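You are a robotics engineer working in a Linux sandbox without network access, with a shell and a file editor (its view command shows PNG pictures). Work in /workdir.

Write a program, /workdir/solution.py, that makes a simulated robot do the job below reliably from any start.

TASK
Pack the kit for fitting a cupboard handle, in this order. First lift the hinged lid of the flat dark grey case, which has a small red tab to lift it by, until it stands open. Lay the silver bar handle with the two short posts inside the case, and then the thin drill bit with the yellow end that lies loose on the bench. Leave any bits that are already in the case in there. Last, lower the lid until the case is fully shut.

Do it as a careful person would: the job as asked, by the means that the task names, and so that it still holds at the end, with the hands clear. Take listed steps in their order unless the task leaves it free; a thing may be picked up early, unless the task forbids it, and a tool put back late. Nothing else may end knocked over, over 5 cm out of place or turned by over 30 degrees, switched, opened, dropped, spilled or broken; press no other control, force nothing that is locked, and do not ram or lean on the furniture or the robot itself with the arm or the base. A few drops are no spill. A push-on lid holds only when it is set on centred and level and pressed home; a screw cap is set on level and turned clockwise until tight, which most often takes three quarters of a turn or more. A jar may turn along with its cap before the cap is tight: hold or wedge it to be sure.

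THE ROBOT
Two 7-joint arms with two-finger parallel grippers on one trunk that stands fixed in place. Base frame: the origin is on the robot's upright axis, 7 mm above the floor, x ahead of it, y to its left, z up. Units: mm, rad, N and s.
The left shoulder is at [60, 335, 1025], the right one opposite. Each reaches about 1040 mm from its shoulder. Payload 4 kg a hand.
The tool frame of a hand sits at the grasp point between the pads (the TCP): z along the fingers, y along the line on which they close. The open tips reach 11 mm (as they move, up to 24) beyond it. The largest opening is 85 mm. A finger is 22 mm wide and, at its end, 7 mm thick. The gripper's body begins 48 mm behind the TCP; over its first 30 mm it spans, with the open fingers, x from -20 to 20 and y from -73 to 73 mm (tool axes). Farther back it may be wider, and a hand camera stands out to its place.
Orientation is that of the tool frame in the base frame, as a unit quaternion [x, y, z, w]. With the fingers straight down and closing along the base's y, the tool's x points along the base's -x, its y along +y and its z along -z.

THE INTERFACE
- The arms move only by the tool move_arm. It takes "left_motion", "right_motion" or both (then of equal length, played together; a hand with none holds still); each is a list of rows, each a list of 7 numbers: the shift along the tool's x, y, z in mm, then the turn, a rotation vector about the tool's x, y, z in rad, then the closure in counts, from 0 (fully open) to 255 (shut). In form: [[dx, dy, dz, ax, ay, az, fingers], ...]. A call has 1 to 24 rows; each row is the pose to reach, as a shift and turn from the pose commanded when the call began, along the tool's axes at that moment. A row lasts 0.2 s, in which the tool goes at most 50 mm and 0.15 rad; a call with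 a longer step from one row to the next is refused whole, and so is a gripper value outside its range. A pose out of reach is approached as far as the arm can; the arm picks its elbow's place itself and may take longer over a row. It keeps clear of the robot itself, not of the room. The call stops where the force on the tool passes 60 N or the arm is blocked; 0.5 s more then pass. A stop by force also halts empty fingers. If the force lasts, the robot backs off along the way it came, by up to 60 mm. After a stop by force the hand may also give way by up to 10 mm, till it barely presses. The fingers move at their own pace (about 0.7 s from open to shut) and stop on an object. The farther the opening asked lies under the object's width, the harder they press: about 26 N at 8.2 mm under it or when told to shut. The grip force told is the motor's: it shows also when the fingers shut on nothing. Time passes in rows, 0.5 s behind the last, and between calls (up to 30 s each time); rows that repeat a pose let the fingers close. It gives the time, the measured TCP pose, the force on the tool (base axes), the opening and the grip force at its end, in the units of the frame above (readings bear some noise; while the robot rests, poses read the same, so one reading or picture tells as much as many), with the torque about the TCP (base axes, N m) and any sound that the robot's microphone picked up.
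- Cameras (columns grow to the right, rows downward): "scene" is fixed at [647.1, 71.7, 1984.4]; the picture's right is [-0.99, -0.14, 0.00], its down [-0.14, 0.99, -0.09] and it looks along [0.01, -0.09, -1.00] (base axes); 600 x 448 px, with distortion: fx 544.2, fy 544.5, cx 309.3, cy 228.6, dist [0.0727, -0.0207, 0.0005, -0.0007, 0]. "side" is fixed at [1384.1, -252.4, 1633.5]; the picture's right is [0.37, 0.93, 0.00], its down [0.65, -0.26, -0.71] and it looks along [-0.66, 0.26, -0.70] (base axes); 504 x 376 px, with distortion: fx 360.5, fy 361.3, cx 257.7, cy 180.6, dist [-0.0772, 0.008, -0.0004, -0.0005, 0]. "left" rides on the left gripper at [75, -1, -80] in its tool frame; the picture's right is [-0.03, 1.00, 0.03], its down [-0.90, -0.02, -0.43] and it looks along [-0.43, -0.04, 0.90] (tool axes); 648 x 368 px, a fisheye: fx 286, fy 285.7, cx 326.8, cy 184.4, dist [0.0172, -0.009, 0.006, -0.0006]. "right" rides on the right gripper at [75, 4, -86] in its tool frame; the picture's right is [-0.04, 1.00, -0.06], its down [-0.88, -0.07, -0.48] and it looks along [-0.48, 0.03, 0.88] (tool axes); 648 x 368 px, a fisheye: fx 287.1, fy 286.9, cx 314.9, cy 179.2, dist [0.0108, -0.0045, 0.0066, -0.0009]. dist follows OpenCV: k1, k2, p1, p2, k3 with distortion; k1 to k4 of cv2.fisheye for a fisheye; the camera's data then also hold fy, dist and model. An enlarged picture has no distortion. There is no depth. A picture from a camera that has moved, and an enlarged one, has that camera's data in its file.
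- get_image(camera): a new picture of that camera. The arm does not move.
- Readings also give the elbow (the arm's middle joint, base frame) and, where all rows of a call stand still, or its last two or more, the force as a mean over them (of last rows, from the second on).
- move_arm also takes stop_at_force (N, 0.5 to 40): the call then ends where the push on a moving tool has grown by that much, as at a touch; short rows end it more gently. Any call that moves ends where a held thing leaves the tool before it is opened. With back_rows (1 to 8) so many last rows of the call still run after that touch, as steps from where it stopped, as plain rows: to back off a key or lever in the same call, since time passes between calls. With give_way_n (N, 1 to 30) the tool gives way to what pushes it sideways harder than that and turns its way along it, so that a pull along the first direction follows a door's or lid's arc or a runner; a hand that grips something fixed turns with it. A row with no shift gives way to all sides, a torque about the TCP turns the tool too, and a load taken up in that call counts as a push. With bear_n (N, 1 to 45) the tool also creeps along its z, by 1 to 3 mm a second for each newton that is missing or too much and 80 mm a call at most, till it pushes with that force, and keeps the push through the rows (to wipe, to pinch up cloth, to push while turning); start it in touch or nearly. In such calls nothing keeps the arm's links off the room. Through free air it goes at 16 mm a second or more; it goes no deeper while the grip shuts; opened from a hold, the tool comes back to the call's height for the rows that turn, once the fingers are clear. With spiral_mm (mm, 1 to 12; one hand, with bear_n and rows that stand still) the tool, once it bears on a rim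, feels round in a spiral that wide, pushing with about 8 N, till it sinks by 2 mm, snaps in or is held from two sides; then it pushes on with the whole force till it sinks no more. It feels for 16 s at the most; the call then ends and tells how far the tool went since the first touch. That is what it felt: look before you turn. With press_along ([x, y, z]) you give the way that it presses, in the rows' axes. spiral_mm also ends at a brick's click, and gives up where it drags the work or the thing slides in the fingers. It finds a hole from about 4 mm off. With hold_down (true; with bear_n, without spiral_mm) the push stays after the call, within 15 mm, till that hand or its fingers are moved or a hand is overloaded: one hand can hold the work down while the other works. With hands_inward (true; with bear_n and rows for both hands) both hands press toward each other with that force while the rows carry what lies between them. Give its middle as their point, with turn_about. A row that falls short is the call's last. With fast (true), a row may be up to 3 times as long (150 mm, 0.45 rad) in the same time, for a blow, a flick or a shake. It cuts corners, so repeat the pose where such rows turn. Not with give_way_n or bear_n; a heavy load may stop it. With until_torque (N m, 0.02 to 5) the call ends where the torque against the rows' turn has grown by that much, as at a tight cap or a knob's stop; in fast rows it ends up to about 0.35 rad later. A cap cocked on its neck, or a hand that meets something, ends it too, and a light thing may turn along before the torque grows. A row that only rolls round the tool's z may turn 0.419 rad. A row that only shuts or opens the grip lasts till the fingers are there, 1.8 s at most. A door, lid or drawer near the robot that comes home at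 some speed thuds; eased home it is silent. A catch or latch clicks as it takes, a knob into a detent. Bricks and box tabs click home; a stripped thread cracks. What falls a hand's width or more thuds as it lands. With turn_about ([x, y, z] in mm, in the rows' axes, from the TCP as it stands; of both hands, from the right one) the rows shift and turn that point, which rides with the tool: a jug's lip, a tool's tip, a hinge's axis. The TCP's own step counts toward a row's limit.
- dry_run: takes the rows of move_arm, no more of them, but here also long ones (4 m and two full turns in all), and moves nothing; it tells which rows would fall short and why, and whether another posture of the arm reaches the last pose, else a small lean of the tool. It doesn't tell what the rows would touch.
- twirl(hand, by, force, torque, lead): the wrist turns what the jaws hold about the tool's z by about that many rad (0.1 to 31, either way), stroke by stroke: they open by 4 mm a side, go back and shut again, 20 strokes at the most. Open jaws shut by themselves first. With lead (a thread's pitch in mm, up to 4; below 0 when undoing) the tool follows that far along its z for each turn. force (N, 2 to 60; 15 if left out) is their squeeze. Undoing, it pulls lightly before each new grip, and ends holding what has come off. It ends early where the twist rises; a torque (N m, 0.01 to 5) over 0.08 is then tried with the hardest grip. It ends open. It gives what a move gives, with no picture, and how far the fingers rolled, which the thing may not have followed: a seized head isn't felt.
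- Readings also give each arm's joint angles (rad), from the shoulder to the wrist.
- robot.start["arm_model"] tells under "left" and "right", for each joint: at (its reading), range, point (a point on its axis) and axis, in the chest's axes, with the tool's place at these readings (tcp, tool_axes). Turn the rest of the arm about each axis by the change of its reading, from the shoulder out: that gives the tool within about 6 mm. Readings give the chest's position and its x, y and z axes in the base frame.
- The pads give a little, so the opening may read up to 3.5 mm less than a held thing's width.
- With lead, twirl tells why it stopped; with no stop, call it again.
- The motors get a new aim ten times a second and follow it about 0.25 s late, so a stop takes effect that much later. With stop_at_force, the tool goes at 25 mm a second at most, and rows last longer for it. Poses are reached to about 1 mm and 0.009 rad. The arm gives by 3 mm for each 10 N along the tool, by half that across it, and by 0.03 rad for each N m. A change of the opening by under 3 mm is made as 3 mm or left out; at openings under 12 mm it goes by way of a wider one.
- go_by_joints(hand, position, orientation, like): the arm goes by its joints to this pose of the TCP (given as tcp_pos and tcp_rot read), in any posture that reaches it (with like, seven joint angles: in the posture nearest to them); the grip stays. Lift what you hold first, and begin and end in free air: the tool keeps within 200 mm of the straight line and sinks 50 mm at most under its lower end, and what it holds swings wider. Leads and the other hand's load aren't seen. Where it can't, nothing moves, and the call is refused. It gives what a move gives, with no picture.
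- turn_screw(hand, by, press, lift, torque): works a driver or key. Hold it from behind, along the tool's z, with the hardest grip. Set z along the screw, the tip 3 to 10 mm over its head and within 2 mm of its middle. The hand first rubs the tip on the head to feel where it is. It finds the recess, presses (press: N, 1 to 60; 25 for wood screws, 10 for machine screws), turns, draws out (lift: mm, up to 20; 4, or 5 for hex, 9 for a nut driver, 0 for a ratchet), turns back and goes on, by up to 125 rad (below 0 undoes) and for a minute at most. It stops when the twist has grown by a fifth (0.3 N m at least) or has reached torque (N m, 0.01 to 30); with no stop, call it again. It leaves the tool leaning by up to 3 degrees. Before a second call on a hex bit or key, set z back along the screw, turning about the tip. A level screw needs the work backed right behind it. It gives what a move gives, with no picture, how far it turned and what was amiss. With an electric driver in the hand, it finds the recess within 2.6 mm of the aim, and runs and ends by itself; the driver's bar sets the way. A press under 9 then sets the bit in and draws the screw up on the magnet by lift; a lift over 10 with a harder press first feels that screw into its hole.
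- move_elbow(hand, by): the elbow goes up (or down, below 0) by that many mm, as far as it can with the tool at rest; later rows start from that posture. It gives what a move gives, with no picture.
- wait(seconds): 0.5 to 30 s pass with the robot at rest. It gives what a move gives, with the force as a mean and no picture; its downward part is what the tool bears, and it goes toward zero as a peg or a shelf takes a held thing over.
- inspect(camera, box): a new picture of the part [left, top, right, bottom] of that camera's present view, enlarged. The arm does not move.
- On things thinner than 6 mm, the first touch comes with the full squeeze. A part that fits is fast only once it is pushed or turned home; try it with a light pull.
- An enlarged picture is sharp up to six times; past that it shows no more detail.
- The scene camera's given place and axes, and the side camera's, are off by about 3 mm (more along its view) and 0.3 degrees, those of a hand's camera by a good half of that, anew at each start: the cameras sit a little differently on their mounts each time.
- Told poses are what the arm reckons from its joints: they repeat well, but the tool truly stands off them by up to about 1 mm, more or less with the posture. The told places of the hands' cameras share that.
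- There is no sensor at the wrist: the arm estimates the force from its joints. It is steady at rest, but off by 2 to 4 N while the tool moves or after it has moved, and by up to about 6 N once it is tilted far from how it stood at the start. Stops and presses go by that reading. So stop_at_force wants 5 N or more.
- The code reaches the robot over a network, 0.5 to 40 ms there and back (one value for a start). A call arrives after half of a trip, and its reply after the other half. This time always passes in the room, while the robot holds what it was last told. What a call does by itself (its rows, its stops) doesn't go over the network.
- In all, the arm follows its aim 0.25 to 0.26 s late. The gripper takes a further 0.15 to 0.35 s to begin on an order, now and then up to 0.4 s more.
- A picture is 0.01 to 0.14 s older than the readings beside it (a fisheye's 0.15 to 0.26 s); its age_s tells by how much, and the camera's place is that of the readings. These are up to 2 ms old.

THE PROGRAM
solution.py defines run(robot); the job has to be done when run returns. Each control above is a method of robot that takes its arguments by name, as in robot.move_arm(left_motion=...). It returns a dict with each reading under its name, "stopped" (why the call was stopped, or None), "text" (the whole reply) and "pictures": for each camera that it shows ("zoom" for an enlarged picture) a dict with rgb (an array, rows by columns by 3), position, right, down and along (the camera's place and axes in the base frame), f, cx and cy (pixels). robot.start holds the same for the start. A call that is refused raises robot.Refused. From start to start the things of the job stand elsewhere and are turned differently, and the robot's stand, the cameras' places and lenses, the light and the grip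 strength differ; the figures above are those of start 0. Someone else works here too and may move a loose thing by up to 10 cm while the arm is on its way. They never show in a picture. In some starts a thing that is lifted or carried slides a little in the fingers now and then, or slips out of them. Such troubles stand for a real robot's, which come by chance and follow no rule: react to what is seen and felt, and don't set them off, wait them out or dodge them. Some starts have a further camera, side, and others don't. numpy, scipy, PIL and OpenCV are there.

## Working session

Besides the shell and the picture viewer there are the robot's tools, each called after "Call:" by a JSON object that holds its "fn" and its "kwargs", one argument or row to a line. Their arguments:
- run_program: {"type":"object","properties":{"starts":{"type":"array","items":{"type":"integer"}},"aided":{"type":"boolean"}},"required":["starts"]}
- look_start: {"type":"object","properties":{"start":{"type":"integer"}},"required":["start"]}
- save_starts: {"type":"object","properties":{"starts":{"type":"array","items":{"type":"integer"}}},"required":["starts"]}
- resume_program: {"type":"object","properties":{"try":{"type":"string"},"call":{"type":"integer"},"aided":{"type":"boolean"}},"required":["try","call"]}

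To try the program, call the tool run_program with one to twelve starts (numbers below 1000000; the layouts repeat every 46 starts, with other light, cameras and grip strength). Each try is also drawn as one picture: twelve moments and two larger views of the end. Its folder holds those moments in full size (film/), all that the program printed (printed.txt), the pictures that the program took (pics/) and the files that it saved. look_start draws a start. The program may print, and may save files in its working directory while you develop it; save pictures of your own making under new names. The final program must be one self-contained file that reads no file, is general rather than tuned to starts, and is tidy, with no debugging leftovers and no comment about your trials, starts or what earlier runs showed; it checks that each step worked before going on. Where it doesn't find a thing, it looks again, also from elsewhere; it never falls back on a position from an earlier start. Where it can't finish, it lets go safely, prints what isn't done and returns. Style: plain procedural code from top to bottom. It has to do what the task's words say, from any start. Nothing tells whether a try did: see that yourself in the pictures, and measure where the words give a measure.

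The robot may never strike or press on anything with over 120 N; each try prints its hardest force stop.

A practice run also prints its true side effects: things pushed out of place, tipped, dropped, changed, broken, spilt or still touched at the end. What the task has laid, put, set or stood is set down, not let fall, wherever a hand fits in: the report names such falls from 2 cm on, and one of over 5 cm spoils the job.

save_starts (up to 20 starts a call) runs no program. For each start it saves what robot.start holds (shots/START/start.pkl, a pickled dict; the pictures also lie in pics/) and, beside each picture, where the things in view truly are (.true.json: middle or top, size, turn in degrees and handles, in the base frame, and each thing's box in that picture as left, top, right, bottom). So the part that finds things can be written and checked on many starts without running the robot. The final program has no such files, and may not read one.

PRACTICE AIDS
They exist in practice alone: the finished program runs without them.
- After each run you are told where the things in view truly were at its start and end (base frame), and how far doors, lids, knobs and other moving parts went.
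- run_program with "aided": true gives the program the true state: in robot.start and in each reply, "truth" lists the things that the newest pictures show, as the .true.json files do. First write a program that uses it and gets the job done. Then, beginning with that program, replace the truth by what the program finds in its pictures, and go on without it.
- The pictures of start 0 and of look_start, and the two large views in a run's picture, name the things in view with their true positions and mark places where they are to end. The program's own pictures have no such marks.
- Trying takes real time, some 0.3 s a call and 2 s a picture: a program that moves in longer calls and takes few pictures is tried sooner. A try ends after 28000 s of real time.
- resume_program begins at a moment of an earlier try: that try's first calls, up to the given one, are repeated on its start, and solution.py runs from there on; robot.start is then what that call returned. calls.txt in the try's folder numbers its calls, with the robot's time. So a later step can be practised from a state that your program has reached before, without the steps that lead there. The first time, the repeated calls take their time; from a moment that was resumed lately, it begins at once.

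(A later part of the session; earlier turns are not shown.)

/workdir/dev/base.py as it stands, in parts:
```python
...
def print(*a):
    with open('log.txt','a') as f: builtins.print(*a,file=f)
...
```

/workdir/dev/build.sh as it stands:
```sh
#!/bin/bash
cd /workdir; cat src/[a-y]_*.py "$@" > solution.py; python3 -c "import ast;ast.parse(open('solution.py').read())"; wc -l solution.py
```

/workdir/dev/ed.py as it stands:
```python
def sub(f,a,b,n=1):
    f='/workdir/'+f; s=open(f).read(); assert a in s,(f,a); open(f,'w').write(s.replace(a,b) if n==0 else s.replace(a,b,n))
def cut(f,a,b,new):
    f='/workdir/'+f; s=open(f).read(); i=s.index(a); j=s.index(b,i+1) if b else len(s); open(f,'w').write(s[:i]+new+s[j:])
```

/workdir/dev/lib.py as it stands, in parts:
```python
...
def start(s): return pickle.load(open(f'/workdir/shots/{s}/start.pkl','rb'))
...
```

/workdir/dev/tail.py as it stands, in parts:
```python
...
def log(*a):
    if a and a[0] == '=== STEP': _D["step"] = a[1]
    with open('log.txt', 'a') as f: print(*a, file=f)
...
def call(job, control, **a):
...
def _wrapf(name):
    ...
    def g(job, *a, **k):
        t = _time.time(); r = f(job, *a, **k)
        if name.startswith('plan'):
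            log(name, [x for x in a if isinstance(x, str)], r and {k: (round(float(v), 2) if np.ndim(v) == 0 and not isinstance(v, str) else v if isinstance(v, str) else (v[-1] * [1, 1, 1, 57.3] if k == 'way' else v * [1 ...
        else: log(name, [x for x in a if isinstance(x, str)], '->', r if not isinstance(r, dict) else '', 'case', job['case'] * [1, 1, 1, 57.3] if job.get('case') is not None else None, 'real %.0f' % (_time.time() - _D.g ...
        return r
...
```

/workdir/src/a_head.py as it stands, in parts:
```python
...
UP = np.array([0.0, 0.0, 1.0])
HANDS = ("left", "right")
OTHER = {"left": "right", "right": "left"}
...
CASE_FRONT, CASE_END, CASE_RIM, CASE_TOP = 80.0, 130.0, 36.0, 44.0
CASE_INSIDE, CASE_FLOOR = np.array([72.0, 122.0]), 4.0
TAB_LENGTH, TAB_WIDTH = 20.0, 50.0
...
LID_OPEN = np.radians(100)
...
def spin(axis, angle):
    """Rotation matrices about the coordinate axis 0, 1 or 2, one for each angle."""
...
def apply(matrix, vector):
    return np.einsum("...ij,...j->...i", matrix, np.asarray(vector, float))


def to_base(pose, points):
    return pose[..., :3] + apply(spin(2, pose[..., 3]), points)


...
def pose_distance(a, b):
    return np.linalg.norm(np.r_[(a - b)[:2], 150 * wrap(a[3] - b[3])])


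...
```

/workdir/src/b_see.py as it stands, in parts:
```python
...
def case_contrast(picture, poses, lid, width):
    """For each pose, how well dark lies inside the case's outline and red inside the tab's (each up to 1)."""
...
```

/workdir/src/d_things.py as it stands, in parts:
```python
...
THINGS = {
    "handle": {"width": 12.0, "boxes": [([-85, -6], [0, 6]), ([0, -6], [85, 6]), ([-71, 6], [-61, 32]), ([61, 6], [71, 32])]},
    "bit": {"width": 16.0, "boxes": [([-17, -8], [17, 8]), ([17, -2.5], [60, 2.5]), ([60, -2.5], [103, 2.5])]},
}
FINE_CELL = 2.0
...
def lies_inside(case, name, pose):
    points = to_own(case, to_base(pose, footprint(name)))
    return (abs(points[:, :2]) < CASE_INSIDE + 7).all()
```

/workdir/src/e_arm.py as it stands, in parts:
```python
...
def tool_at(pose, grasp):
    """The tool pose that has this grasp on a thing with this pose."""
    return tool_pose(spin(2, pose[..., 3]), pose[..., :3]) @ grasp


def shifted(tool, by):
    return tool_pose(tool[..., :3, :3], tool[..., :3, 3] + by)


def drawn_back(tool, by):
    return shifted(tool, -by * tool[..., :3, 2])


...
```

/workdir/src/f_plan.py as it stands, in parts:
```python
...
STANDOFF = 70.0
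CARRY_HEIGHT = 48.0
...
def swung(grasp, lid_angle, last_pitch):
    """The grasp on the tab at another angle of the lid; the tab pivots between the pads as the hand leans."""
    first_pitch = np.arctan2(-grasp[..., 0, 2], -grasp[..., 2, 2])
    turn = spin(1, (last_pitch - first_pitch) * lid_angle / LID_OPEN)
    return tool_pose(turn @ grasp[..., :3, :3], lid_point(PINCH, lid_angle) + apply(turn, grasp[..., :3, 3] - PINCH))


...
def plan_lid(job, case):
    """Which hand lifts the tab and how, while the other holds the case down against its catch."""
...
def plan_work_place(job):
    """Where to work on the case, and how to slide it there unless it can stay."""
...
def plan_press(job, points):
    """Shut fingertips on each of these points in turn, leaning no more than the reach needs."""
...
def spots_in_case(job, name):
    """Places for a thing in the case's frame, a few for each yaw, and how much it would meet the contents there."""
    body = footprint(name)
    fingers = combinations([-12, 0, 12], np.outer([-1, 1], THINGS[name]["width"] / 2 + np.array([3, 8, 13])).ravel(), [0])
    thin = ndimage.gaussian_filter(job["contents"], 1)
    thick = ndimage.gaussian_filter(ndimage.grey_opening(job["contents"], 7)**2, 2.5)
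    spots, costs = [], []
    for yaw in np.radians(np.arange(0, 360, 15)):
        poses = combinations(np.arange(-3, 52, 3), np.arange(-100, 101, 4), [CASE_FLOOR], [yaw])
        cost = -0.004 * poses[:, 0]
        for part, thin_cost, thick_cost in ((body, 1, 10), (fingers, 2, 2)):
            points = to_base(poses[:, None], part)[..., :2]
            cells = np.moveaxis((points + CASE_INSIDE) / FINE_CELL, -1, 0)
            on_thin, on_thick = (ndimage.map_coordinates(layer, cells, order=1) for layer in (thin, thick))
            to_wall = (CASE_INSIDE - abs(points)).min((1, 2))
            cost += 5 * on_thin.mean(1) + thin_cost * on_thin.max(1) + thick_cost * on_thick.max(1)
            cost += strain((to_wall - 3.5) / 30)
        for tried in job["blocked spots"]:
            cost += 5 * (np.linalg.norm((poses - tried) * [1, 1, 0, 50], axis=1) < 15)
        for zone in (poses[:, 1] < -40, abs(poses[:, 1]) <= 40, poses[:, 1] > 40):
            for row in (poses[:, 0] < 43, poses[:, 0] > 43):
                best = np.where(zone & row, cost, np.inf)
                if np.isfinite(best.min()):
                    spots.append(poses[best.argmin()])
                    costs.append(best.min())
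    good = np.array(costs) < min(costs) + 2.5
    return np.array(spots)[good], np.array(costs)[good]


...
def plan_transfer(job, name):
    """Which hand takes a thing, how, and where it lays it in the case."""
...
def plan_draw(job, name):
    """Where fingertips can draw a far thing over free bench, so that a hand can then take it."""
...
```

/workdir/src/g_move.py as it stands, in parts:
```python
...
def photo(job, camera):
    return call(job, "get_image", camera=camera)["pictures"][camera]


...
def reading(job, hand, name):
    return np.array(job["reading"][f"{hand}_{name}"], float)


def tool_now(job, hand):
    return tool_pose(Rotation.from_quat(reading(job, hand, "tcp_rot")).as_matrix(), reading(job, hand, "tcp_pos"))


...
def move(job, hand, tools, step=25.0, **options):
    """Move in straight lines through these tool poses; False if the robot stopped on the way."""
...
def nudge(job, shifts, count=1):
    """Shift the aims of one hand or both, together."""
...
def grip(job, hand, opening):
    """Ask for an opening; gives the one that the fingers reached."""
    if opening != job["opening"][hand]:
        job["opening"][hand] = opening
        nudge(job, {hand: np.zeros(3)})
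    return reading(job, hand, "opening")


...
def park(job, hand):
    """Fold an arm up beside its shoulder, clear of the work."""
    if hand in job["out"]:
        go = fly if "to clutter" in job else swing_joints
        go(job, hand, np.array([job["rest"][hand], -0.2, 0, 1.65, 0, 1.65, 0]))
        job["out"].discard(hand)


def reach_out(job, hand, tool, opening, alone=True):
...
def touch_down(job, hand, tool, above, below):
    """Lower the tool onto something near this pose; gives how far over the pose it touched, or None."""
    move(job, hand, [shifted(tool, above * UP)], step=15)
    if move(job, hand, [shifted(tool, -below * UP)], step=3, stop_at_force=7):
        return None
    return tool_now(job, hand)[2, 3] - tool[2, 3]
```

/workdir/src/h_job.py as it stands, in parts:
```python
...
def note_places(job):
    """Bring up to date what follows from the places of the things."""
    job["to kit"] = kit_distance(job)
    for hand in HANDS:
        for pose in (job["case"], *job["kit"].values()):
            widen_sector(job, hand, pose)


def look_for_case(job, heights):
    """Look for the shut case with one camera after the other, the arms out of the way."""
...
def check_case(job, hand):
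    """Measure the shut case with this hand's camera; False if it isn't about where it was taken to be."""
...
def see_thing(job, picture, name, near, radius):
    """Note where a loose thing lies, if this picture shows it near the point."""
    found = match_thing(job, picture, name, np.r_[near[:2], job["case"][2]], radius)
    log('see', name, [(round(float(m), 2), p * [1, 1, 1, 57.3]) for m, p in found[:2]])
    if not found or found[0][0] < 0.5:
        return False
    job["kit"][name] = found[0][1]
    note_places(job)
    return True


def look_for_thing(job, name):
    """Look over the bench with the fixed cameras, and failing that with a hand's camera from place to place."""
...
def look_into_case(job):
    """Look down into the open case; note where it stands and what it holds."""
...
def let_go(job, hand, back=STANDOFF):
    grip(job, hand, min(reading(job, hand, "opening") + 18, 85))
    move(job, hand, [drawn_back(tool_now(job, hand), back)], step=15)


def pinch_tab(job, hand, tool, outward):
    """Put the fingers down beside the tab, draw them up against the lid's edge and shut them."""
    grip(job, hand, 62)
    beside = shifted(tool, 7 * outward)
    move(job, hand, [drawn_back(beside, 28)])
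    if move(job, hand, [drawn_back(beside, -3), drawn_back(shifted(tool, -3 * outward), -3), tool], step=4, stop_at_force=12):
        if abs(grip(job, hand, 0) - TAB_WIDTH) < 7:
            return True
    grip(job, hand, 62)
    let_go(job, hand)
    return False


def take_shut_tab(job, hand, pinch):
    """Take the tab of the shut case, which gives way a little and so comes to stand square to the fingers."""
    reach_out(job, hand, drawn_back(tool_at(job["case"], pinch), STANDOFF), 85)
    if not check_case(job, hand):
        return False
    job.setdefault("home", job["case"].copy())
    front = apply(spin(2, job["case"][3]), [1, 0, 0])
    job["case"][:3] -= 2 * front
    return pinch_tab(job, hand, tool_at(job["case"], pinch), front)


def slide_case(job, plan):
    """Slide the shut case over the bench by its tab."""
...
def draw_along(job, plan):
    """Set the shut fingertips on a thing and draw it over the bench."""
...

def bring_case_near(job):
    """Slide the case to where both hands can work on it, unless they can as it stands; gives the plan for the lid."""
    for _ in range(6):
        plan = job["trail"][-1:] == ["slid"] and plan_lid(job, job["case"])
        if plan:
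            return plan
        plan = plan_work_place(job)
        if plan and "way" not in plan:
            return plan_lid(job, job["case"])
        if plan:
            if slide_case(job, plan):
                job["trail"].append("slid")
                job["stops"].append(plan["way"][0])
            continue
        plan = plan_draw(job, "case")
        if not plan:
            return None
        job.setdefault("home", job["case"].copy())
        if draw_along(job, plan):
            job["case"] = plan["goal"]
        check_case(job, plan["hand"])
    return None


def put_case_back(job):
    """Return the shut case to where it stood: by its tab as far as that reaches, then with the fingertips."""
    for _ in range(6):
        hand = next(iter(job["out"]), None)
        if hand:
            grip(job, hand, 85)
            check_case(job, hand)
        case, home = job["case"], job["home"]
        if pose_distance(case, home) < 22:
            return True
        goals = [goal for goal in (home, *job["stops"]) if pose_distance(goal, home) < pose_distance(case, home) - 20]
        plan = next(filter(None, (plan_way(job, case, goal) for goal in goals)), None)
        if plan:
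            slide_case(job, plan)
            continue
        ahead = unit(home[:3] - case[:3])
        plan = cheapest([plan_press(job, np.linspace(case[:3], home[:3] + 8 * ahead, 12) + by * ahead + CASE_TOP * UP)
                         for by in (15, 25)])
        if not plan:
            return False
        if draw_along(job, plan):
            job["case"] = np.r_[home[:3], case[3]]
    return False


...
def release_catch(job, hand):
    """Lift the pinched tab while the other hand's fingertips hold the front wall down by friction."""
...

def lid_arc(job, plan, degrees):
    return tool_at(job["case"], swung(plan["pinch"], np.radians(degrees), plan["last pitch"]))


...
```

View /workdir/dev/m0.png

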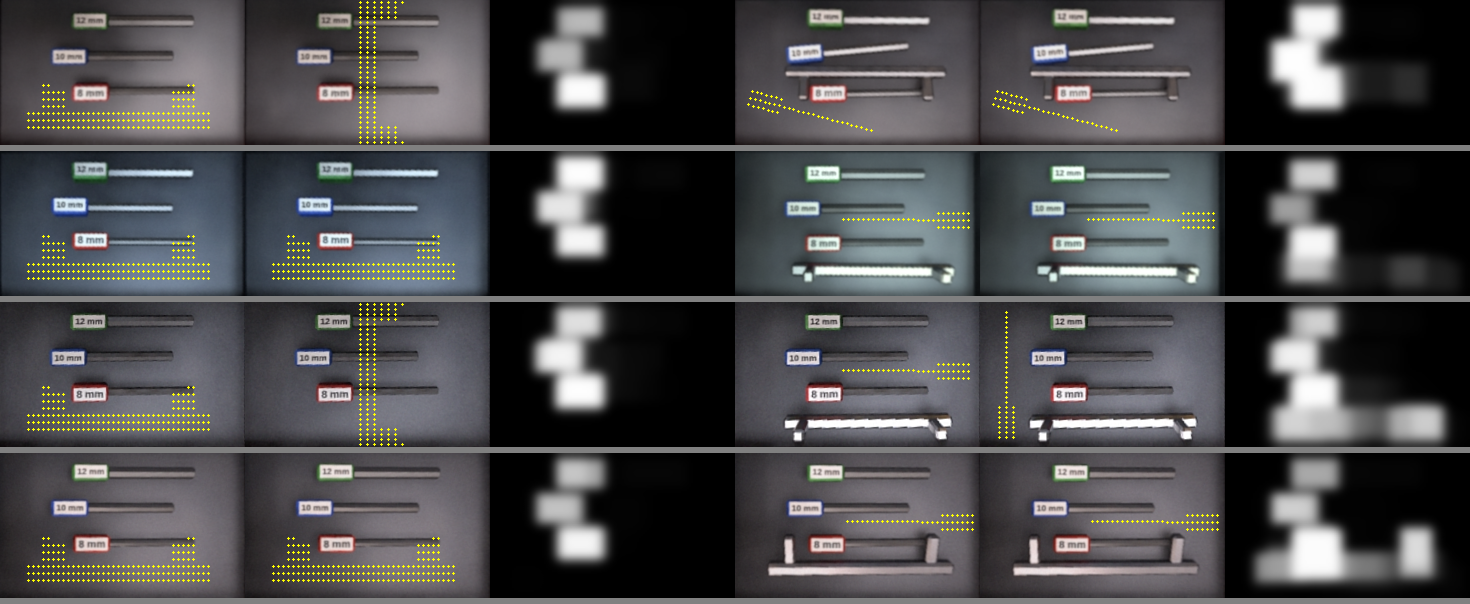

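```bash
cd /workdir/dev; cat > e1.py <<'E'
from ed import *
sub('src/f_plan.py','np.array([3, 8, 13])','np.array([3, 7, 11])')
sub('src/f_plan.py','(fingers, 2, 2)','(fingers, 2, 1)')
sub('src/h_job.py','''def pinch_tab(job, hand, tool, outward):
    """Put the fingers down beside the tab, draw them up against the lid's edge and shut them."""
    grip(job, hand, 62)
    beside = shifted(tool, 7 * outward)
    move(job, hand, [drawn_back(beside, 28)])
    if move(job, hand, [drawn_back(beside, -3), drawn_back(shifted(tool, -3 * outward), -3), tool], step=4, stop_at_force=12):
        if abs(grip(job, hand, 0) - TAB_WIDTH) < 7:
            return True
''','''def pinch_tab(job, hand, tool, outward, clearance):
    """Put the fingers down beside the tab, draw them up against the lid's edge and shut them."""
    grip(job, hand, 62)
    beside, against = (shifted(tool, by * outward) for by in (clearance, -3))
    move(job, hand, [drawn_back(beside, 28)])
    arrived = move(job, hand, [drawn_back(beside, -3), drawn_back(against, -3), tool], step=4, stop_at_force=12)
    if arrived and abs(grip(job, hand, 0) - TAB_WIDTH) < 7:
        return True
''')
sub('src/h_job.py','''tool_at(job["case"], pinch), front)''','''tool_at(job["case"], pinch), front, 7)''')
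sub('src/h_job.py','''    if not found or found[0][0] < 0.5:
        return False
    job["kit"][name] = found[0][1]
''','''    poses = [pose for match, pose in found if match > 0.5 and not lies_inside(job["case"], name, pose)]
    if not poses:
        return False
    job["kit"][name] = poses[0]
''')
sub('src/h_job.py','''"""Note where a loose thing lies, if this picture shows it near the point."""''','''"""Note where a loose thing lies, if this picture shows it near the point and outside the case."""''')
cut('src/h_job.py','def bring_case_near','def put_case_back','''def bring_case_near(job):
    """Slide the case to where both hands can work on it, unless they can as it stands; gives the plan for the lid."""
    for _ in range(6):
        plan = plan_work_place(job)
        if plan:
            job["stops"].append(job["case"].copy())
            lifting = ("way" not in plan or slide_case(job, plan)) and plan_lid(job, job["case"])
            if lifting:
                return lifting
            continue
        plan = plan_draw(job, "case")
        if not plan:
            return None
        job.setdefault("home", job["case"].copy())
        if draw_along(job, plan):
            job["case"] = plan["goal"]
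        check_case(job, plan["hand"])
    return None


''')
cut('src/h_job.py','def lid_arc',None,'''def lid_arc(job, degrees):
    plan = job["lifting"]
    return tool_at(job["case"], swung(plan["pinch"], np.radians(degrees), plan["last pitch"]))


def unlatch_lid(job):
    """Undo the catch with the other hand's help, once the tab is pinched."""
    plan = job["lifting"]
    hand, helper = plan["hand"], OTHER[plan["hand"]]
    near, far = (tool_at(job["case"], shifted(plan["brace"], [by, 0, 0])) for by in (5, 50))
    nudge(job, {hand: 5 * UP})
    reach_out(job, helper, shifted(far, 40 * UP), 0, alone=False)
    move(job, helper, [far], step=15)
    released = move(job, helper, [near], step=5, stop_at_force=12) and release_catch(job, hand)
    move(job, helper, [far, shifted(far, 40 * UP)], step=12)
    park(job, helper)
    return released


def swing_lid(job, first, last):
    """Lead the pinched tab from one angle to another and let it go; False if it left the fingers on the way."""
    hand = job["lifting"]["hand"]
    grip(job, hand, TAB_WIDTH - 5)
    arrived = move(job, hand, lid_arc(job, np.linspace(first, last, int(abs(last - first) / 2) + 2)[1:]))
    let_go(job, hand, 45)
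    if not arrived:
        call(job, "wait", seconds=15)
    return arrived


def take_standing_tab(job, degrees):
    plan, tool = job["lifting"], lid_arc(job, degrees)
    reach_out(job, plan["hand"], drawn_back(tool, 45), 62)
    outward = apply(spin(2, job["case"][3]) @ spin(1, plan["last pitch"]), [1, 0, 0])
    return pinch_tab(job, plan["hand"], shifted(tool, -1.5 * outward), outward, 12)


def see_lid(job):
    """The raised lid's angle in degrees, from where the hand's camera shows the tab; 0 if it doesn't show."""
    picture, angles = photo(job, job["lifting"]["hand"]), np.arange(70, 103)
    match = [case_contrast(picture, job["case"][None], np.radians(angle), 4)[1, 0] for angle in angles]
    log('lid seen', angles[np.argmax(match)], max(match))
    return angles[np.argmax(match)] if max(match) > 0.35 else 0


def lid_is_down(job):
    case = look_for_case(job, job["case"][2:3])
    if case is not None:
        job["case"], job["lid"] = case, 0.0
    return case is not None


def raise_lid(job):
    """Swing the unlatched lid up until it stands by itself."""
    job["lid"], degrees = LID_OPEN, 6
    for _ in range(3):
        arrived = swing_lid(job, degrees, 101)
        degrees = see_lid(job)
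        if not degrees:
            return not lid_is_down(job)
        if degrees > (92 if arrived else 96) or not take_standing_tab(job, degrees):
            break
    return degrees > 85 or not lid_is_down(job)


def open_lid(job):
    for _ in range(4):
        plan = job["lifting"] = bring_case_near(job)
        if not plan:
            return False
        for _ in range(2):
            if not take_shut_tab(job, plan["hand"], plan["pinch"]):
                break
            if not unlatch_lid(job):
                let_go(job, plan["hand"])
            elif raise_lid(job):
                return look_into_case(job) is not None
        else:
            job["catch force"] *= 1.4
    return False


def lower_lid(job):
    for _ in range(4):
        reach_out(job, job["lifting"]["hand"], drawn_back(lid_arc(job, 100), 45), 62)
        degrees = see_lid(job)
        if not degrees and lid_is_down(job):
            return True
        degrees = min(degrees + 1, 101) if degrees else 100
        if not take_standing_tab(job, degrees):
            look_into_case(job)
        elif swing_lid(job, degrees, 2.5):
            job["lid"] = 0.0
            return True
    return False


def press_lid(job):
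    """Press the lowered lid home, as near its front edge as the arms reach, until it feels flush."""
    plans = (plan_press(job, to_base(job["case"], [[x, 0, CASE_TOP]])) for x in (CASE_FRONT - 18, 30, 0))
    plan = next(filter(None, plans), None)
    if not plan:
        return False
    hand, tool = plan["hand"], plan["tools"][0]
    reach_out(job, hand, drawn_back(tool, STANDOFF), 0)
    over = touch_down(job, hand, tool, 20, 10)
    for force in (20, 32, 45):
        if over is None or over < 1.5:
            break
        move(job, hand, [tool_now(job, hand)] * 6, bear_n=force, press_along=(-UP @ tool[:3, :3]).tolist())
        log('pressed', over, tool_now(job, hand)[2, 3] - tool[2, 3])
        move(job, hand, [shifted(tool, 30 * UP)], step=10)
        over = touch_down(job, hand, tool, 14, 10)
    log('flush', over)
    move(job, hand, [shifted(tool, 20 * UP), drawn_back(tool, STANDOFF + 20)], step=15)
    return over is not None and over < 1.5


def shut_lid(job):
    return lower_lid(job) and (press_lid(job) or lid_is_down(job) and press_lid(job))


# ---------------------------------------------------------------- packing

def look_at_thing(job, name, hand):
    """Measure a loose thing with this hand's camera, or else look for it; False if it can't be found."""
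    return see_thing(job, photo(job, hand), name, job["kit"][name], 130) or look_for_thing(job, name)


def carry_into_case(job, name, plan):
    """Take a thing and set it down in the case; it goes back to the bench if it comes to rest on something high."""
    hand, width = plan["hand"], THINGS[name]["width"]
    tool, way = tool_at(job["kit"][name], plan["grasp"]), tool_at(plan["way"], plan["grasp"])
    way[0] = shifted(tool, CARRY_HEIGHT * UP)
    grip(job, hand, width + 24)
    move(job, hand, [shifted(tool, 20 * UP)], step=15)
    move(job, hand, [shifted(tool, 1 * UP)], step=4, stop_at_force=8)
    laid = width - 5 < grip(job, hand, 0) < width + 8 and move(job, hand, way[:1], step=12) and move(job, hand, way[1:])
    if laid:
        photo(job, hand)
        depth = CARRY_HEIGHT - CASE_FLOOR
        over = touch_down(job, hand, shifted(way[-1], -depth * UP), depth, 3) or 0
        log('laid', over, reading(job, hand, "force"))
        laid = reading(job, hand, "opening") > width - 5
        if laid and over > min(width - 2 + 3 * len(job["blocked spots"]), 18):
            job["blocked spots"].append(plan["spot"])
            laid = False
            if move(job, hand, way[-1:], step=12) and move(job, hand, way[-2::-1]):
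                touch_down(job, hand, tool, 25, 3)
    grip(job, hand, max(reading(job, hand, "opening"), width) + 8)
    left_at = tool_now(job, hand) @ np.linalg.inv(plan["grasp"])
    job["kit"][name] = np.r_[left_at[:2, 3], job["case"][2], np.arctan2(left_at[1, 0], left_at[0, 0])]
    move(job, hand, [drawn_back(tool_now(job, hand), STANDOFF)], step=12)
    grip(job, hand, 85)
    return laid


def pack(job, name):
    """Bring a thing into the case, drawing it nearer first if need be."""
    job["blocked spots"] = []
    held_before = ndimage.grey_dilation(job["contents"], 5)
    for _ in range(12):
        expected = job["kit"][name]
        transfer = plan_transfer(job, name)
        plan = transfer or plan_draw(job, name)
        if not plan:
            return False
        hand = plan["hand"]
        reach_out(job, hand, drawn_back(tool_at(expected, plan["grasp"]) if transfer else plan["tools"][0], STANDOFF), 85)
        if not look_at_thing(job, name, hand):
            return False
        if hand not in job["out"] or pose_distance(job["kit"][name], expected) > 25:
            continue
        if not transfer:
            plan["tools"] = shifted(plan["tools"], (job["kit"][name] - expected)[:3])
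            if draw_along(job, plan):
                job["kit"][name] = plan["goal"]
            continue
        laid = carry_into_case(job, name, plan)
        if not laid and see_thing(job, photo(job, hand), name, job["kit"][name], 130) and not job["blocked spots"]:
            continue
        shows = look_into_case(job) is not None and (job["contents"] - held_before > 0.5).sum() * FINE_CELL**2 > 300
        log('shows', (job["contents"] - held_before > 0.5).sum() * FINE_CELL**2)
        if laid and shows or not look_for_thing(job, name):
            del job["kit"][name]
            note_places(job)
            return laid or shows
    return False


def run(robot):
    job = {"robot": robot, "reading": dict(robot.start), "opening": dict.fromkeys(HANDS, 85), "out": set(HANDS),
           "fixed cameras": [camera for camera in ("scene", "side") if camera in robot.start["pictures"]],
           "lid": 0.0, "kit": {}, "rest": {}, "sector": {}, "stops": [], "catch force": 22.0}
    steps = [("survey", survey), ("feel", feel_height), ("open", open_lid), ("handle", lambda j: pack(j, "handle")),
             ("bit", lambda j: pack(j, "bit")), ("shut", shut_lid), ("back", put_case_back), ("feel again", press_lid)]
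    for name, step in steps:
        log('=== STEP', name)
        if not step(job):
            print("not done:", name)
            break
    for hand in HANDS:
        park(job, hand)
''')
sub('dev/tail.py',"v * [1, 1, 1, 57.3] if k == 'goal' else","v * [1, 1, 1, 57.3] if k in ('goal', 'spot') else")
E
python3 e1.py; ./build.sh dev/tail.py; cat > sm.py <<'E'
import sys,re,glob
for d in sys.argv[1:]:
    L=open(d+'/log.txt').read().split('\n'); o=[]; peak=0
    for l in L:
        w=l.split()
        if l.startswith('=== STEP'): o.append('|'+w[2][:3].upper())
        elif l.startswith('lift'): peak=max(peak,float(w[1]))
        elif l.startswith('release_catch'): o.append('rel%s%.0f'%(w[3][0],peak)); peak=0
        elif l.startswith('lid seen'): o.append('lid%s/%s(%.1f)'%(w[2],lid,float(w[3])))
        elif l.startswith('  PIC'): lid=l.split('lid ')[1].split()[0]; o+=['scene'] if w[2]=='scene' and len(o)>1 and o[-1]!='scene' and '|FEE' in o else []
        elif l.startswith('laid'): o.append('laid%.0f'%float(w[1]))
        elif l.startswith('shows'): o.append('sh%.0f'%float(w[1]))
        elif l.startswith('pressed'): o.append('pr%.1f'%float(w[1]))
        elif l.startswith('flush'): o.append('fl'+w[1][:4])
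        elif l.startswith('see') and '|FEE' in o: m=re.search(r'\((-?[\d.]+),',l); o.append('s'+(m.group(1) if m else '-'))
        elif l.startswith('slide_case'): o.append('slide'+w[3][0])
        elif l.startswith('draw_along'): o.append('draw'+w[3][0])
        elif l.startswith('plan') and 'None' in l[:40]: o.append('no'+w[0][5:9])
        elif '-> False' in l or '-> None' in l: o.append('!'+w[0])
        elif 'REFUSED' in l: o.append('ref')
        elif 'held thing left' in l: o.append('SLIP@'+w[0])
        elif 'blocked' in l or 'its limit' in l: o.append('STOP@'+w[0])
        elif 'out of reach' in l: o.append('REACH@'+w[0])
        elif 'thud' in l: o.append('THUD@'+w[0])
        elif l.startswith('NOTE'): o.append(l[5:])
    print(d.split('start')[-1]+':',' '.join(o[2:]),open(d+'/printed.txt').read().strip()[-200:])
E
```

```text
1451 solution.py
```

Call:
{"fn": "run_program", "kwargs": {
  "starts": [17,2,9,38,85,24,30,40,0,6,43,27],
  "aided": true
}}

```text
start 17: the program ran to its end; ended at 363 s after 153 calls; force stops 0; side effects: none; picture: runs/022_start17/film.png
truly, at the start (base frame, mm): bit case lid middle [619.0, 82.0, 881.0], turned to -0.0 degrees (shut 0.0, open 100.0); bar handle middle [700.0, -238.0, 847.0], turned 36.0 degrees; bit case top [620.0, 84.0, 845.0], turned -14.0 degrees; drill bit middle [526.0, -178.0, 849.0], turned 82.0 degrees; bit case middle [620.0, 84.0, 859.0], turned -14.0 degrees
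truly, at the end (base frame, mm): bit case lid middle [618.0, 83.0, 881.0], turned to -0.0 degrees (shut 0.0, open 100.0); bar handle middle [615.0, 46.0, 851.0], turned -15.0 degrees; bit case top [619.0, 84.0, 845.0], turned -13.0 degrees; drill bit middle [673.0, 74.0, 853.0], turned 167.0 degrees; screw box middle [93.0, 680.0, 1228.0], turned -8.0 degrees
truly, parts that move: bit case lid turns from 0 (shut) to 100 (open) degrees: -0 at the start, -0 to 95.2 on the way, -0 at the end

start 2: the program ran to its end; ended at 309 s after 141 calls; force stops 0; side effects: none; picture: runs/022_start2/film.png
truly, at the start (base frame, mm): bit case lid middle [770.0, 91.0, 886.0], turned to -0.0 degrees (shut 0.0, open 100.0); bar handle middle [867.0, -223.0, 852.0], turned -168.0 degrees; bit case top [770.0, 92.0, 850.0], turned 21.0 degrees; drill bit middle [596.0, -131.0, 854.0], turned -156.0 degrees
truly, at the end (base frame, mm): bit case lid middle [770.0, 87.0, 886.0], turned to -0.0 degrees (shut 0.0, open 100.0); bar handle middle [770.0, 46.0, 856.0], turned 21.0 degrees; bit case top [769.0, 89.0, 850.0], turned 21.0 degrees; drill bit middle [820.0, 109.0, 858.0], turned -159.0 degrees
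truly, parts that move: bit case lid turns from 0 (shut) to 100 (open) degrees: -0 at the start, -0 to 96.1 on the way, -0 at the end

start 9: the program ran to its end; ended at 311 s after 150 calls; force stops 0; side effects: none; picture: runs/022_start9/film.png
truly, at the start (base frame, mm): bit case lid middle [589.0, 168.0, 897.0], turned to -0.0 degrees (shut 0.0, open 100.0); bar handle middle [847.0, -148.0, 863.0], turned -99.0 degrees; bit case top [588.0, 167.0, 861.0], turned 114.0 degrees; drill bit middle [555.0, -81.0, 865.0], turned -16.0 degrees; bit case middle [588.0, 167.0, 875.0], turned 114.0 degrees
truly, at the end (base frame, mm): bit case lid middle [588.0, 167.0, 897.0], turned to -0.0 degrees (shut 0.0, open 100.0); bar handle middle [630.0, 168.0, 867.0], turned 113.0 degrees; bit case top [587.0, 166.0, 861.0], turned 113.0 degrees; drill bit middle [560.0, 212.0, 869.0], turned -67.0 degrees; screw box middle [-34.0, 606.0, 1245.0], turned 1.0 degrees; bit case middle [587.0, 166.0, 875.0], turned 113.0 degrees
truly, parts that move: bit case lid turns from 0 (shut) to 100 (open) degrees: -0 at the start, -0 to 97.4 on the way, -0 at the end

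start 38: the program ran to its end; ended at 321 s after 150 calls; force stops 0; side effects: none; picture: runs/022_start38/film.png
truly, at the start (base frame, mm): bit case lid middle [775.0, 171.0, 891.0], turned to -0.0 degrees (shut 0.0, open 100.0); bar handle middle [746.0, -135.0, 857.0], turned -104.0 degrees; bit case top [775.0, 170.0, 855.0], turned 157.0 degrees; drill bit middle [746.0, 7.0, 859.0], turned -36.0 degrees
truly, at the end (base frame, mm): bit case lid middle [771.0, 171.0, 891.0], turned to -0.0 degrees (shut 0.0, open 100.0); bar handle middle [792.0, 202.0, 861.0], turned 152.0 degrees; bit case top [770.0, 169.0, 855.0], turned 154.0 degrees; drill bit middle [817.0, 145.0, 863.0], turned 153.0 degrees; screw box middle [62.0, 675.0, 1238.0], turned -2.0 degrees
truly, parts that move: bit case lid turns from 0 (shut) to 100 (open) degrees: -0 at the start, -0 to 95.3 on the way, -0 at the end

start 85: the program ran to its end; ended at 329 s after 162 calls; force stops 0; side effects: none; picture: runs/022_start85/film.png
truly, at the start (base frame, mm): bit case lid middle [540.0, 408.0, 890.0], turned to -0.0 degrees (shut 0.0, open 100.0); bar handle middle [770.0, 84.0, 856.0], turned -87.0 degrees; bit case top [540.0, 410.0, 854.0], turned -16.0 degrees; drill bit middle [565.0, -158.0, 858.0], turned 4.0 degrees; bit case middle [540.0, 410.0, 868.0], turned -16.0 degrees
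truly, at the end (base frame, mm): bit case lid middle [537.0, 410.0, 890.0], turned to -0.0 degrees (shut 0.0, open 100.0); bar handle middle [522.0, 376.0, 860.0], turned -16.0 degrees; bit case top [537.0, 412.0, 854.0], turned -15.0 degrees; drill bit middle [586.0, 401.0, 862.0], turned 164.0 degrees; bit case middle [537.0, 412.0, 868.0], turned -15.0 degrees
truly, parts that move: bit case lid turns from 0 (shut) to 100 (open) degrees: -0 at the start, -0 to 100 on the way, -0 at the end

start 24: the program ran to its end; ended at 716 s after 437 calls; force stops 0; side effects: bit on the floor; bit case was pushed out of place; bit was dropped, not set down; picture: runs/022_start24/film.png
truly, at the start (base frame, mm): bit case lid middle [663.0, -699.0, 890.0], turned to -0.0 degrees (shut 0.0, open 100.0); bar handle middle [505.0, -930.0, 856.0], turned -36.0 degrees; bit case top [664.0, -699.0, 854.0], turned -110.0 degrees; drill bit middle [350.0, -758.0, 858.0], turned 178.0 degrees; spray can middle [411.0, 369.0, 1300.0], turned -49.0 degrees; sealant cartridge middle [466.0, 291.0, 907.0], turned -49.0 degrees
truly, at the end (base frame, mm): bit case lid middle [423.0, -556.0, 976.0], turned to 99.3 degrees (shut 0.0, open 100.0); bar handle middle [466.0, -437.0, 859.0], turned 165.0 degrees; bit case top [446.0, -469.0, 854.0], turned 165.0 degrees; drill bit middle [481.0, -142.0, 8.0], turned 81.0 degrees; spray can middle [411.0, 369.0, 1300.0], turned -49.0 degrees; oak stain tin middle [336.0, 479.0, 1250.0], turned -52.0 degrees; bit case middle [446.0, -469.0, 868.0], turned 165.0 degrees; drill bit middle [439.0, -451.0, 861.0], turned 168.0 degrees; drill bit middle [423.0, -516.0, 861.0], turned 165.0 degrees; sealant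 cartridge middle [466.0, 291.0, 907.0], turned -49.0 degrees; drill bit middle [450.0, -488.0, 861.0], turned 165.0 degrees; sealant cartridge middle [391.0, 378.0, 907.0], turned -52.0 degrees; screw box middle [261.0, 601.0, 1230.0], turned -52.0 degrees
truly, parts that move: bit case lid turns from 0 (shut) to 100 (open) degrees: -0 at the start, -0 to 99.3 on the way, 99.3 at the end
not done: bit

start 30: the program ran to its end; ended at 340 s after 153 calls; force stops 0; side effects: none; picture: runs/022_start30/film.png
truly, at the start (base frame, mm): bit case lid middle [755.0, 169.0, 886.0], turned to -0.0 degrees (shut 0.0, open 100.0); bar handle middle [651.0, -319.0, 852.0], turned -105.0 degrees; bit case top [756.0, 169.0, 850.0], turned -113.0 degrees; drill bit middle [456.0, 53.0, 854.0], turned -29.0 degrees
truly, at the end (base frame, mm): bit case lid middle [754.0, 168.0, 886.0], turned to -0.0 degrees (shut 0.0, open 100.0); bar handle middle [725.0, 190.0, 860.0], turned -113.0 degrees; bit case top [755.0, 167.0, 850.0], turned -114.0 degrees; drill bit middle [738.0, 114.0, 858.0], turned 66.0 degrees
truly, parts that move: bit case lid turns from 0 (shut) to 100 (open) degrees: -0 at the start, -0 to 96.1 on the way, -0 at the end

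start 40: the program ran to its end; ended at 294 s after 136 calls; force stops 0; side effects: none; picture: runs/022_start40/film.png
truly, at the start (base frame, mm): bit case lid middle [510.0, 839.0, 891.0], turned to -0.0 degrees (shut 0.0, open 100.0); bar handle middle [595.0, 487.0, 858.0], turned -85.0 degrees; bit case top [510.0, 838.0, 855.0], turned 160.0 degrees; drill bit middle [329.0, 425.0, 859.0], turned -57.0 degrees
truly, at the end (base frame, mm): bit case lid middle [507.0, 839.0, 891.0], turned to -0.0 degrees (shut 0.0, open 100.0); bar handle middle [530.0, 867.0, 866.0], turned 160.0 degrees; bit case top [507.0, 837.0, 855.0], turned 160.0 degrees; drill bit middle [457.0, 853.0, 863.0], turned -20.0 degrees
truly, parts that move: bit case lid turns from 0 (shut) to 100 (open) degrees: -0 at the start, -0 to 98.5 on the way, -0 at the end

start 0: the program ran to its end; ended at 339 s after 152 calls; force stops 0; side effects: none; picture: runs/022_start0/film.png
truly, at the start (base frame, mm): bit case lid middle [854.0, 122.0, 883.0], turned to -0.0 degrees (shut 0.0, open 100.0); bar handle middle [973.0, -231.0, 849.0], turned 44.0 degrees; bit case top [855.0, 123.0, 847.0], turned -51.0 degrees; drill bit middle [762.0, -238.0, 851.0], turned 76.0 degrees
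truly, at the end (base frame, mm): bit case lid middle [856.0, 122.0, 883.0], turned to -0.0 degrees (shut 0.0, open 100.0); bar handle middle [818.0, 110.0, 853.0], turned -53.0 degrees; bit case top [857.0, 123.0, 847.0], turned -52.0 degrees; drill bit middle [886.0, 78.0, 855.0], turned 114.0 degrees; screw box middle [103.0, 617.0, 1231.0], turned -4.0 degrees; sealant cartridge middle [87.0, 571.0, 901.0], turned -1.0 degrees; spray can middle [-8.0, 582.0, 1293.0], turned -1.0 degrees
truly, parts that move: bit case lid turns from 0 (shut) to 100 (open) degrees: -0 at the start, -0 to 92.8 on the way, -0 at the end

start 6: the program ran to its end; ended at 299 s after 139 calls; force stops 0; side effects: none; picture: runs/022_start6/film.png
truly, at the start (base frame, mm): bit case lid middle [647.0, 54.0, 884.0], turned to -0.0 degrees (shut 0.0, open 100.0); bar handle middle [761.0, -267.0, 850.0], turned 142.0 degrees; bit case top [646.0, 54.0, 848.0], turned 69.0 degrees; drill bit middle [586.0, -144.0, 852.0], turned 23.0 degrees
truly, at the end (base frame, mm): bit case lid middle [648.0, 55.0, 884.0], turned to -0.0 degrees (shut 0.0, open 100.0); bar handle middle [680.0, 35.0, 857.0], turned 69.0 degrees; bit case top [647.0, 55.0, 848.0], turned 69.0 degrees; drill bit middle [661.0, 103.0, 856.0], turned -112.0 degrees; screw box middle [103.0, 597.0, 1231.0], turned -5.0 degrees; sealant cartridge middle [86.0, 551.0, 901.0], turned -2.0 degrees; spray can middle [-8.0, 562.0, 1294.0], turned -1.0 degrees
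truly, parts that move: bit case lid turns from 0 (shut) to 100 (open) degrees: -0 at the start, -0 to 97.7 on the way, -0 at the end

start 43: the program ran to its end; ended at 376 s after 167 calls; force stops 0; side effects: none; picture: runs/022_start43/film.png
truly, at the start (base frame, mm): bit case lid middle [901.0, 109.0, 883.0], turned to -0.0 degrees (shut 0.0, open 100.0); bar handle middle [791.0, -224.0, 849.0], turned 109.0 degrees; bit case top [900.0, 110.0, 847.0], turned 40.0 degrees; drill bit middle [688.0, -45.0, 851.0], turned 172.0 degrees
truly, at the end (base frame, mm): bit case lid middle [901.0, 100.0, 883.0], turned to -0.0 degrees (shut 0.0, open 100.0); bar handle middle [924.0, 71.0, 853.0], turned 44.0 degrees; bit case top [900.0, 101.0, 847.0], turned 44.0 degrees; drill bit middle [932.0, 142.0, 855.0], turned -136.0 degrees; screw box middle [106.0, 590.0, 1231.0], turned -4.0 degrees; sealant cartridge middle [90.0, 544.0, 901.0], turned -1.0 degrees
truly, parts that move: bit case lid turns from 0 (shut) to 100 (open) degrees: -0 at the start, -0 to 99.7 on the way, -0 at the end

start 27: the program ran to its end; ended at 404 s after 177 calls; force stops 0; side effects: none; picture: runs/022_start27/film.png
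truly, at the start (base frame, mm): bit case lid middle [870.0, 118.0, 889.0], turned to -0.0 degrees (shut 0.0, open 100.0); bar handle middle [692.0, -107.0, 855.0], turned 89.0 degrees; bit case top [868.0, 118.0, 853.0], turned 105.0 degrees; drill bit middle [541.0, -115.0, 857.0], turned 85.0 degrees
truly, at the end (base frame, mm): bit case lid middle [861.0, 124.0, 889.0], turned to -0.0 degrees (shut 0.0, open 100.0); bar handle middle [903.0, 108.0, 863.0], turned 101.0 degrees; bit case top [859.0, 124.0, 853.0], turned 101.0 degrees; drill bit middle [848.0, 176.0, 861.0], turned -79.0 degrees
truly, parts that move: bit case lid turns from 0 (shut) to 100 (open) degrees: -0 at the start, -0 to 99.4 on the way, -0 at the end
```

```bash
cd /workdir; python3 dev/sm.py runs/022_*
```

```text
0: |OPE slideT relT8 lid98/92.8(0.5) |HAN notran s0.82 drawT s0.75 s0.73 laid2 sh2472 |BIT s0.6 laid0 sh804 |SHU lid92/92.8(0.5) pr5.9 fl-0.1 |BAC slideT |FEE fl-0.2 
17: |OPE slideT relT4 lid98/94.5(0.4) |HAN s0.76 SLIP@72 !carry_into_case s0.54 s0.55 laid0 sh3368 |BIT s0.88 laid3 sh864 |SHU lid95/94.6(0.4) pr5.7 fl-0.0 |BAC slideT |FEE fl0.30 
2: |OPE slideT relT10 lid99/93.1(0.6) |HAN s0.72 laid0 sh2736 |BIT s0.84 laid0 sh764 |SHU lid96/93.1(0.5) pr6.3 fl0.12 |BAC slideT |FEE fl-0.0 
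24: |OPE slideT relT7 lid100/99.3(0.8) |HAN s0.75 laid9 sh2884 |BIT s0.82 REACH@91 REACH@92 REACH@94 REACH@95 REACH@96 REACH@97 REACH@98 laid0 REACH@100 sh0 scene s0.4 scene s0.42 scene s0.49 scene s0.31 scene s0.23 scene s0.39 s0.4 s0.44 s0.35 s0.24 s0.26 s0.46 s0.36 s0.27 s0.46 s0.28 s0.27 s0.62 s0.58 notran s0.42 scene s0.44 scene s0.41 scene s0.48 scene s0.3 scene s0.22 scene s0.4 s0.41 s0.44 s0.26 s0.26 s0.35 s0.46 s0.34 s0.27 s0.45 s0.28 s0.28 s0.61 s0.58 drawT s0.2 scene s0.4 scene s0.41 scene s0.48 scene s0.31 scene s0.22 scene s0.38 s0.55 s0.43 scene s0.38 scene s0.41 scene s0.48 scene s0.3 scene s0.22 scene s0.41 s0.55 s0.42 scene s0.43 scene s0.42 scene s0.48 scene s0.31 scene s0.23 scene s0.41 s0.4 s0.45 s0.25 s0.26 s0.34 s0.47 s0.34 s0.26 s0.51 s0.36 scene s0.43 scene s0.4 scene s0.5 scene s0.31 scene s0.22 scene s0.38 s0.4 s0.44 s0.28 s0.25 s0.35 s0.46 s0.36 s0.24 s0.52 !carry_into_case s0.38 sh0 scene s0.42 scene s0.42 scene s0.48 scene s0.29 scene s0.22 scene s0.39 s0.4 s0.43 s0.26 s0.29 s0.35 s0.47 s0.35 s0.24 s0.31 s0.28 s0.24 s0.61 s0.56 s0.45 scene s0.42 scene s0.45 scene s0.46 scene s0.31 scene s0.21 scene s0.39 s0.4 s0.42 s0.29 s0.27 s0.35 s0.47 s0.37 s0.23 s0.28 s0.33 s0.24 s0.61 s0.56 !carry_into_case s0.43 sh0 scene s0.42 scene s0.42 scene s0.48 scene s0.32 scene s0.23 scene s0.34 s0.55 s0.43 scene s0.42 scene s0.41 scene s0.5 scene s0.32 scene s0.23 scene s0.39 s0.55 s0.43 scene s0.41 scene s0.42 scene s0.49 scene s0.32 scene s0.22 scene s0.39 s0.55 s0.42 scene s0.43 scene s0.41 scene s0.47 scene s0.32 scene s0.22 scene s0.35 s0.55 s0.43 scene s0.41 scene s0.39 scene s0.49 scene s0.23 scene s0.31 scene s0.34 s0.55 s0.42 scene s0.4 scene s0.43 scene s0.49 scene s0.32 scene s0.23 scene s0.39 s0.55 not done: bit
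27: |OPE slideT relT6 lid100/97.7(1.0) |HAN s0.86 !carry_into_case s0.54 s0.77 laid13 !carry_into_case s0.74 sh0 scene s0.86 s0.78 laid8 sh3260 |BIT s0.86 laid0 sh1220 |SHU lid98/97.7(0.9) fl-0.2 |BAC slideT |FEE fl0.22 
30: |OPE slideT relT10 lid99/96.1(0.6) |HAN s0.75 SLIP@69 !carry_into_case s0.81 s0.73 laid9 sh3628 |BIT s0.56 laid4 sh656 |SHU lid95/95.4(0.5) pr6.0 fl0.04 |BAC slideT |FEE fl-0.1 
38: |OPE slideT relT5 lid97/95.3(0.9) |HAN s0.66 SLIP@73 !carry_into_case s0.67 s0.67 laid7 sh3152 |BIT s0.78 laid4 sh1052 |SHU lid94/95.3(0.9) fl0.02 |BAC slideT |FEE fl-0.2 
40: |OPE slideT relT9 lid101/96.7(0.7) |HAN s0.69 laid6 sh3572 |BIT s0.81 laid1 sh792 |SHU lid98/96.7(0.5) pr6.6 fl-0.0 |BAC slideT |FEE fl-0.3 
43: |OPE nowork drawT slideT relT7 lid99/99.2(0.9) |HAN notran s0.57 drawT s0.73 s0.57 laid4 sh2988 |BIT s0.7 laid3 sh1188 |SHU lid98/99.2(0.9) pr6.1 fl-0.0 |BAC slideT drawT |FEE fl0.00 
6: |OPE slideT relT8 lid99/95.5(0.6) |HAN s0.62 laid7 sh3504 |BIT s0.79 laid0 sh964 |SHU lid97/95.5(0.5) pr6.2 fl-0.1 |BAC slideT |FEE fl-0.0 
85: |OPE slideT SLIP@48 SLIP@48 relF6 relT8 lid100/99.4(0.9) |HAN s0.86 laid3 sh2120 |BIT s0.86 laid1 sh1248 |SHU lid99/99.5(0.8) pr6.1 fl-0.1 |BAC slideT |FEE fl-1.1 
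9: |OPE slideT relT6 lid99/94.0(0.5) |HAN notran s0.74 drawT s0.84 laid2 sh2764 |BIT s0.77 laid1 sh1140 |SHU lid97/96.0(0.4) pr6.3 fl0.0 |BAC slideT |FEE fl-0.1 
```

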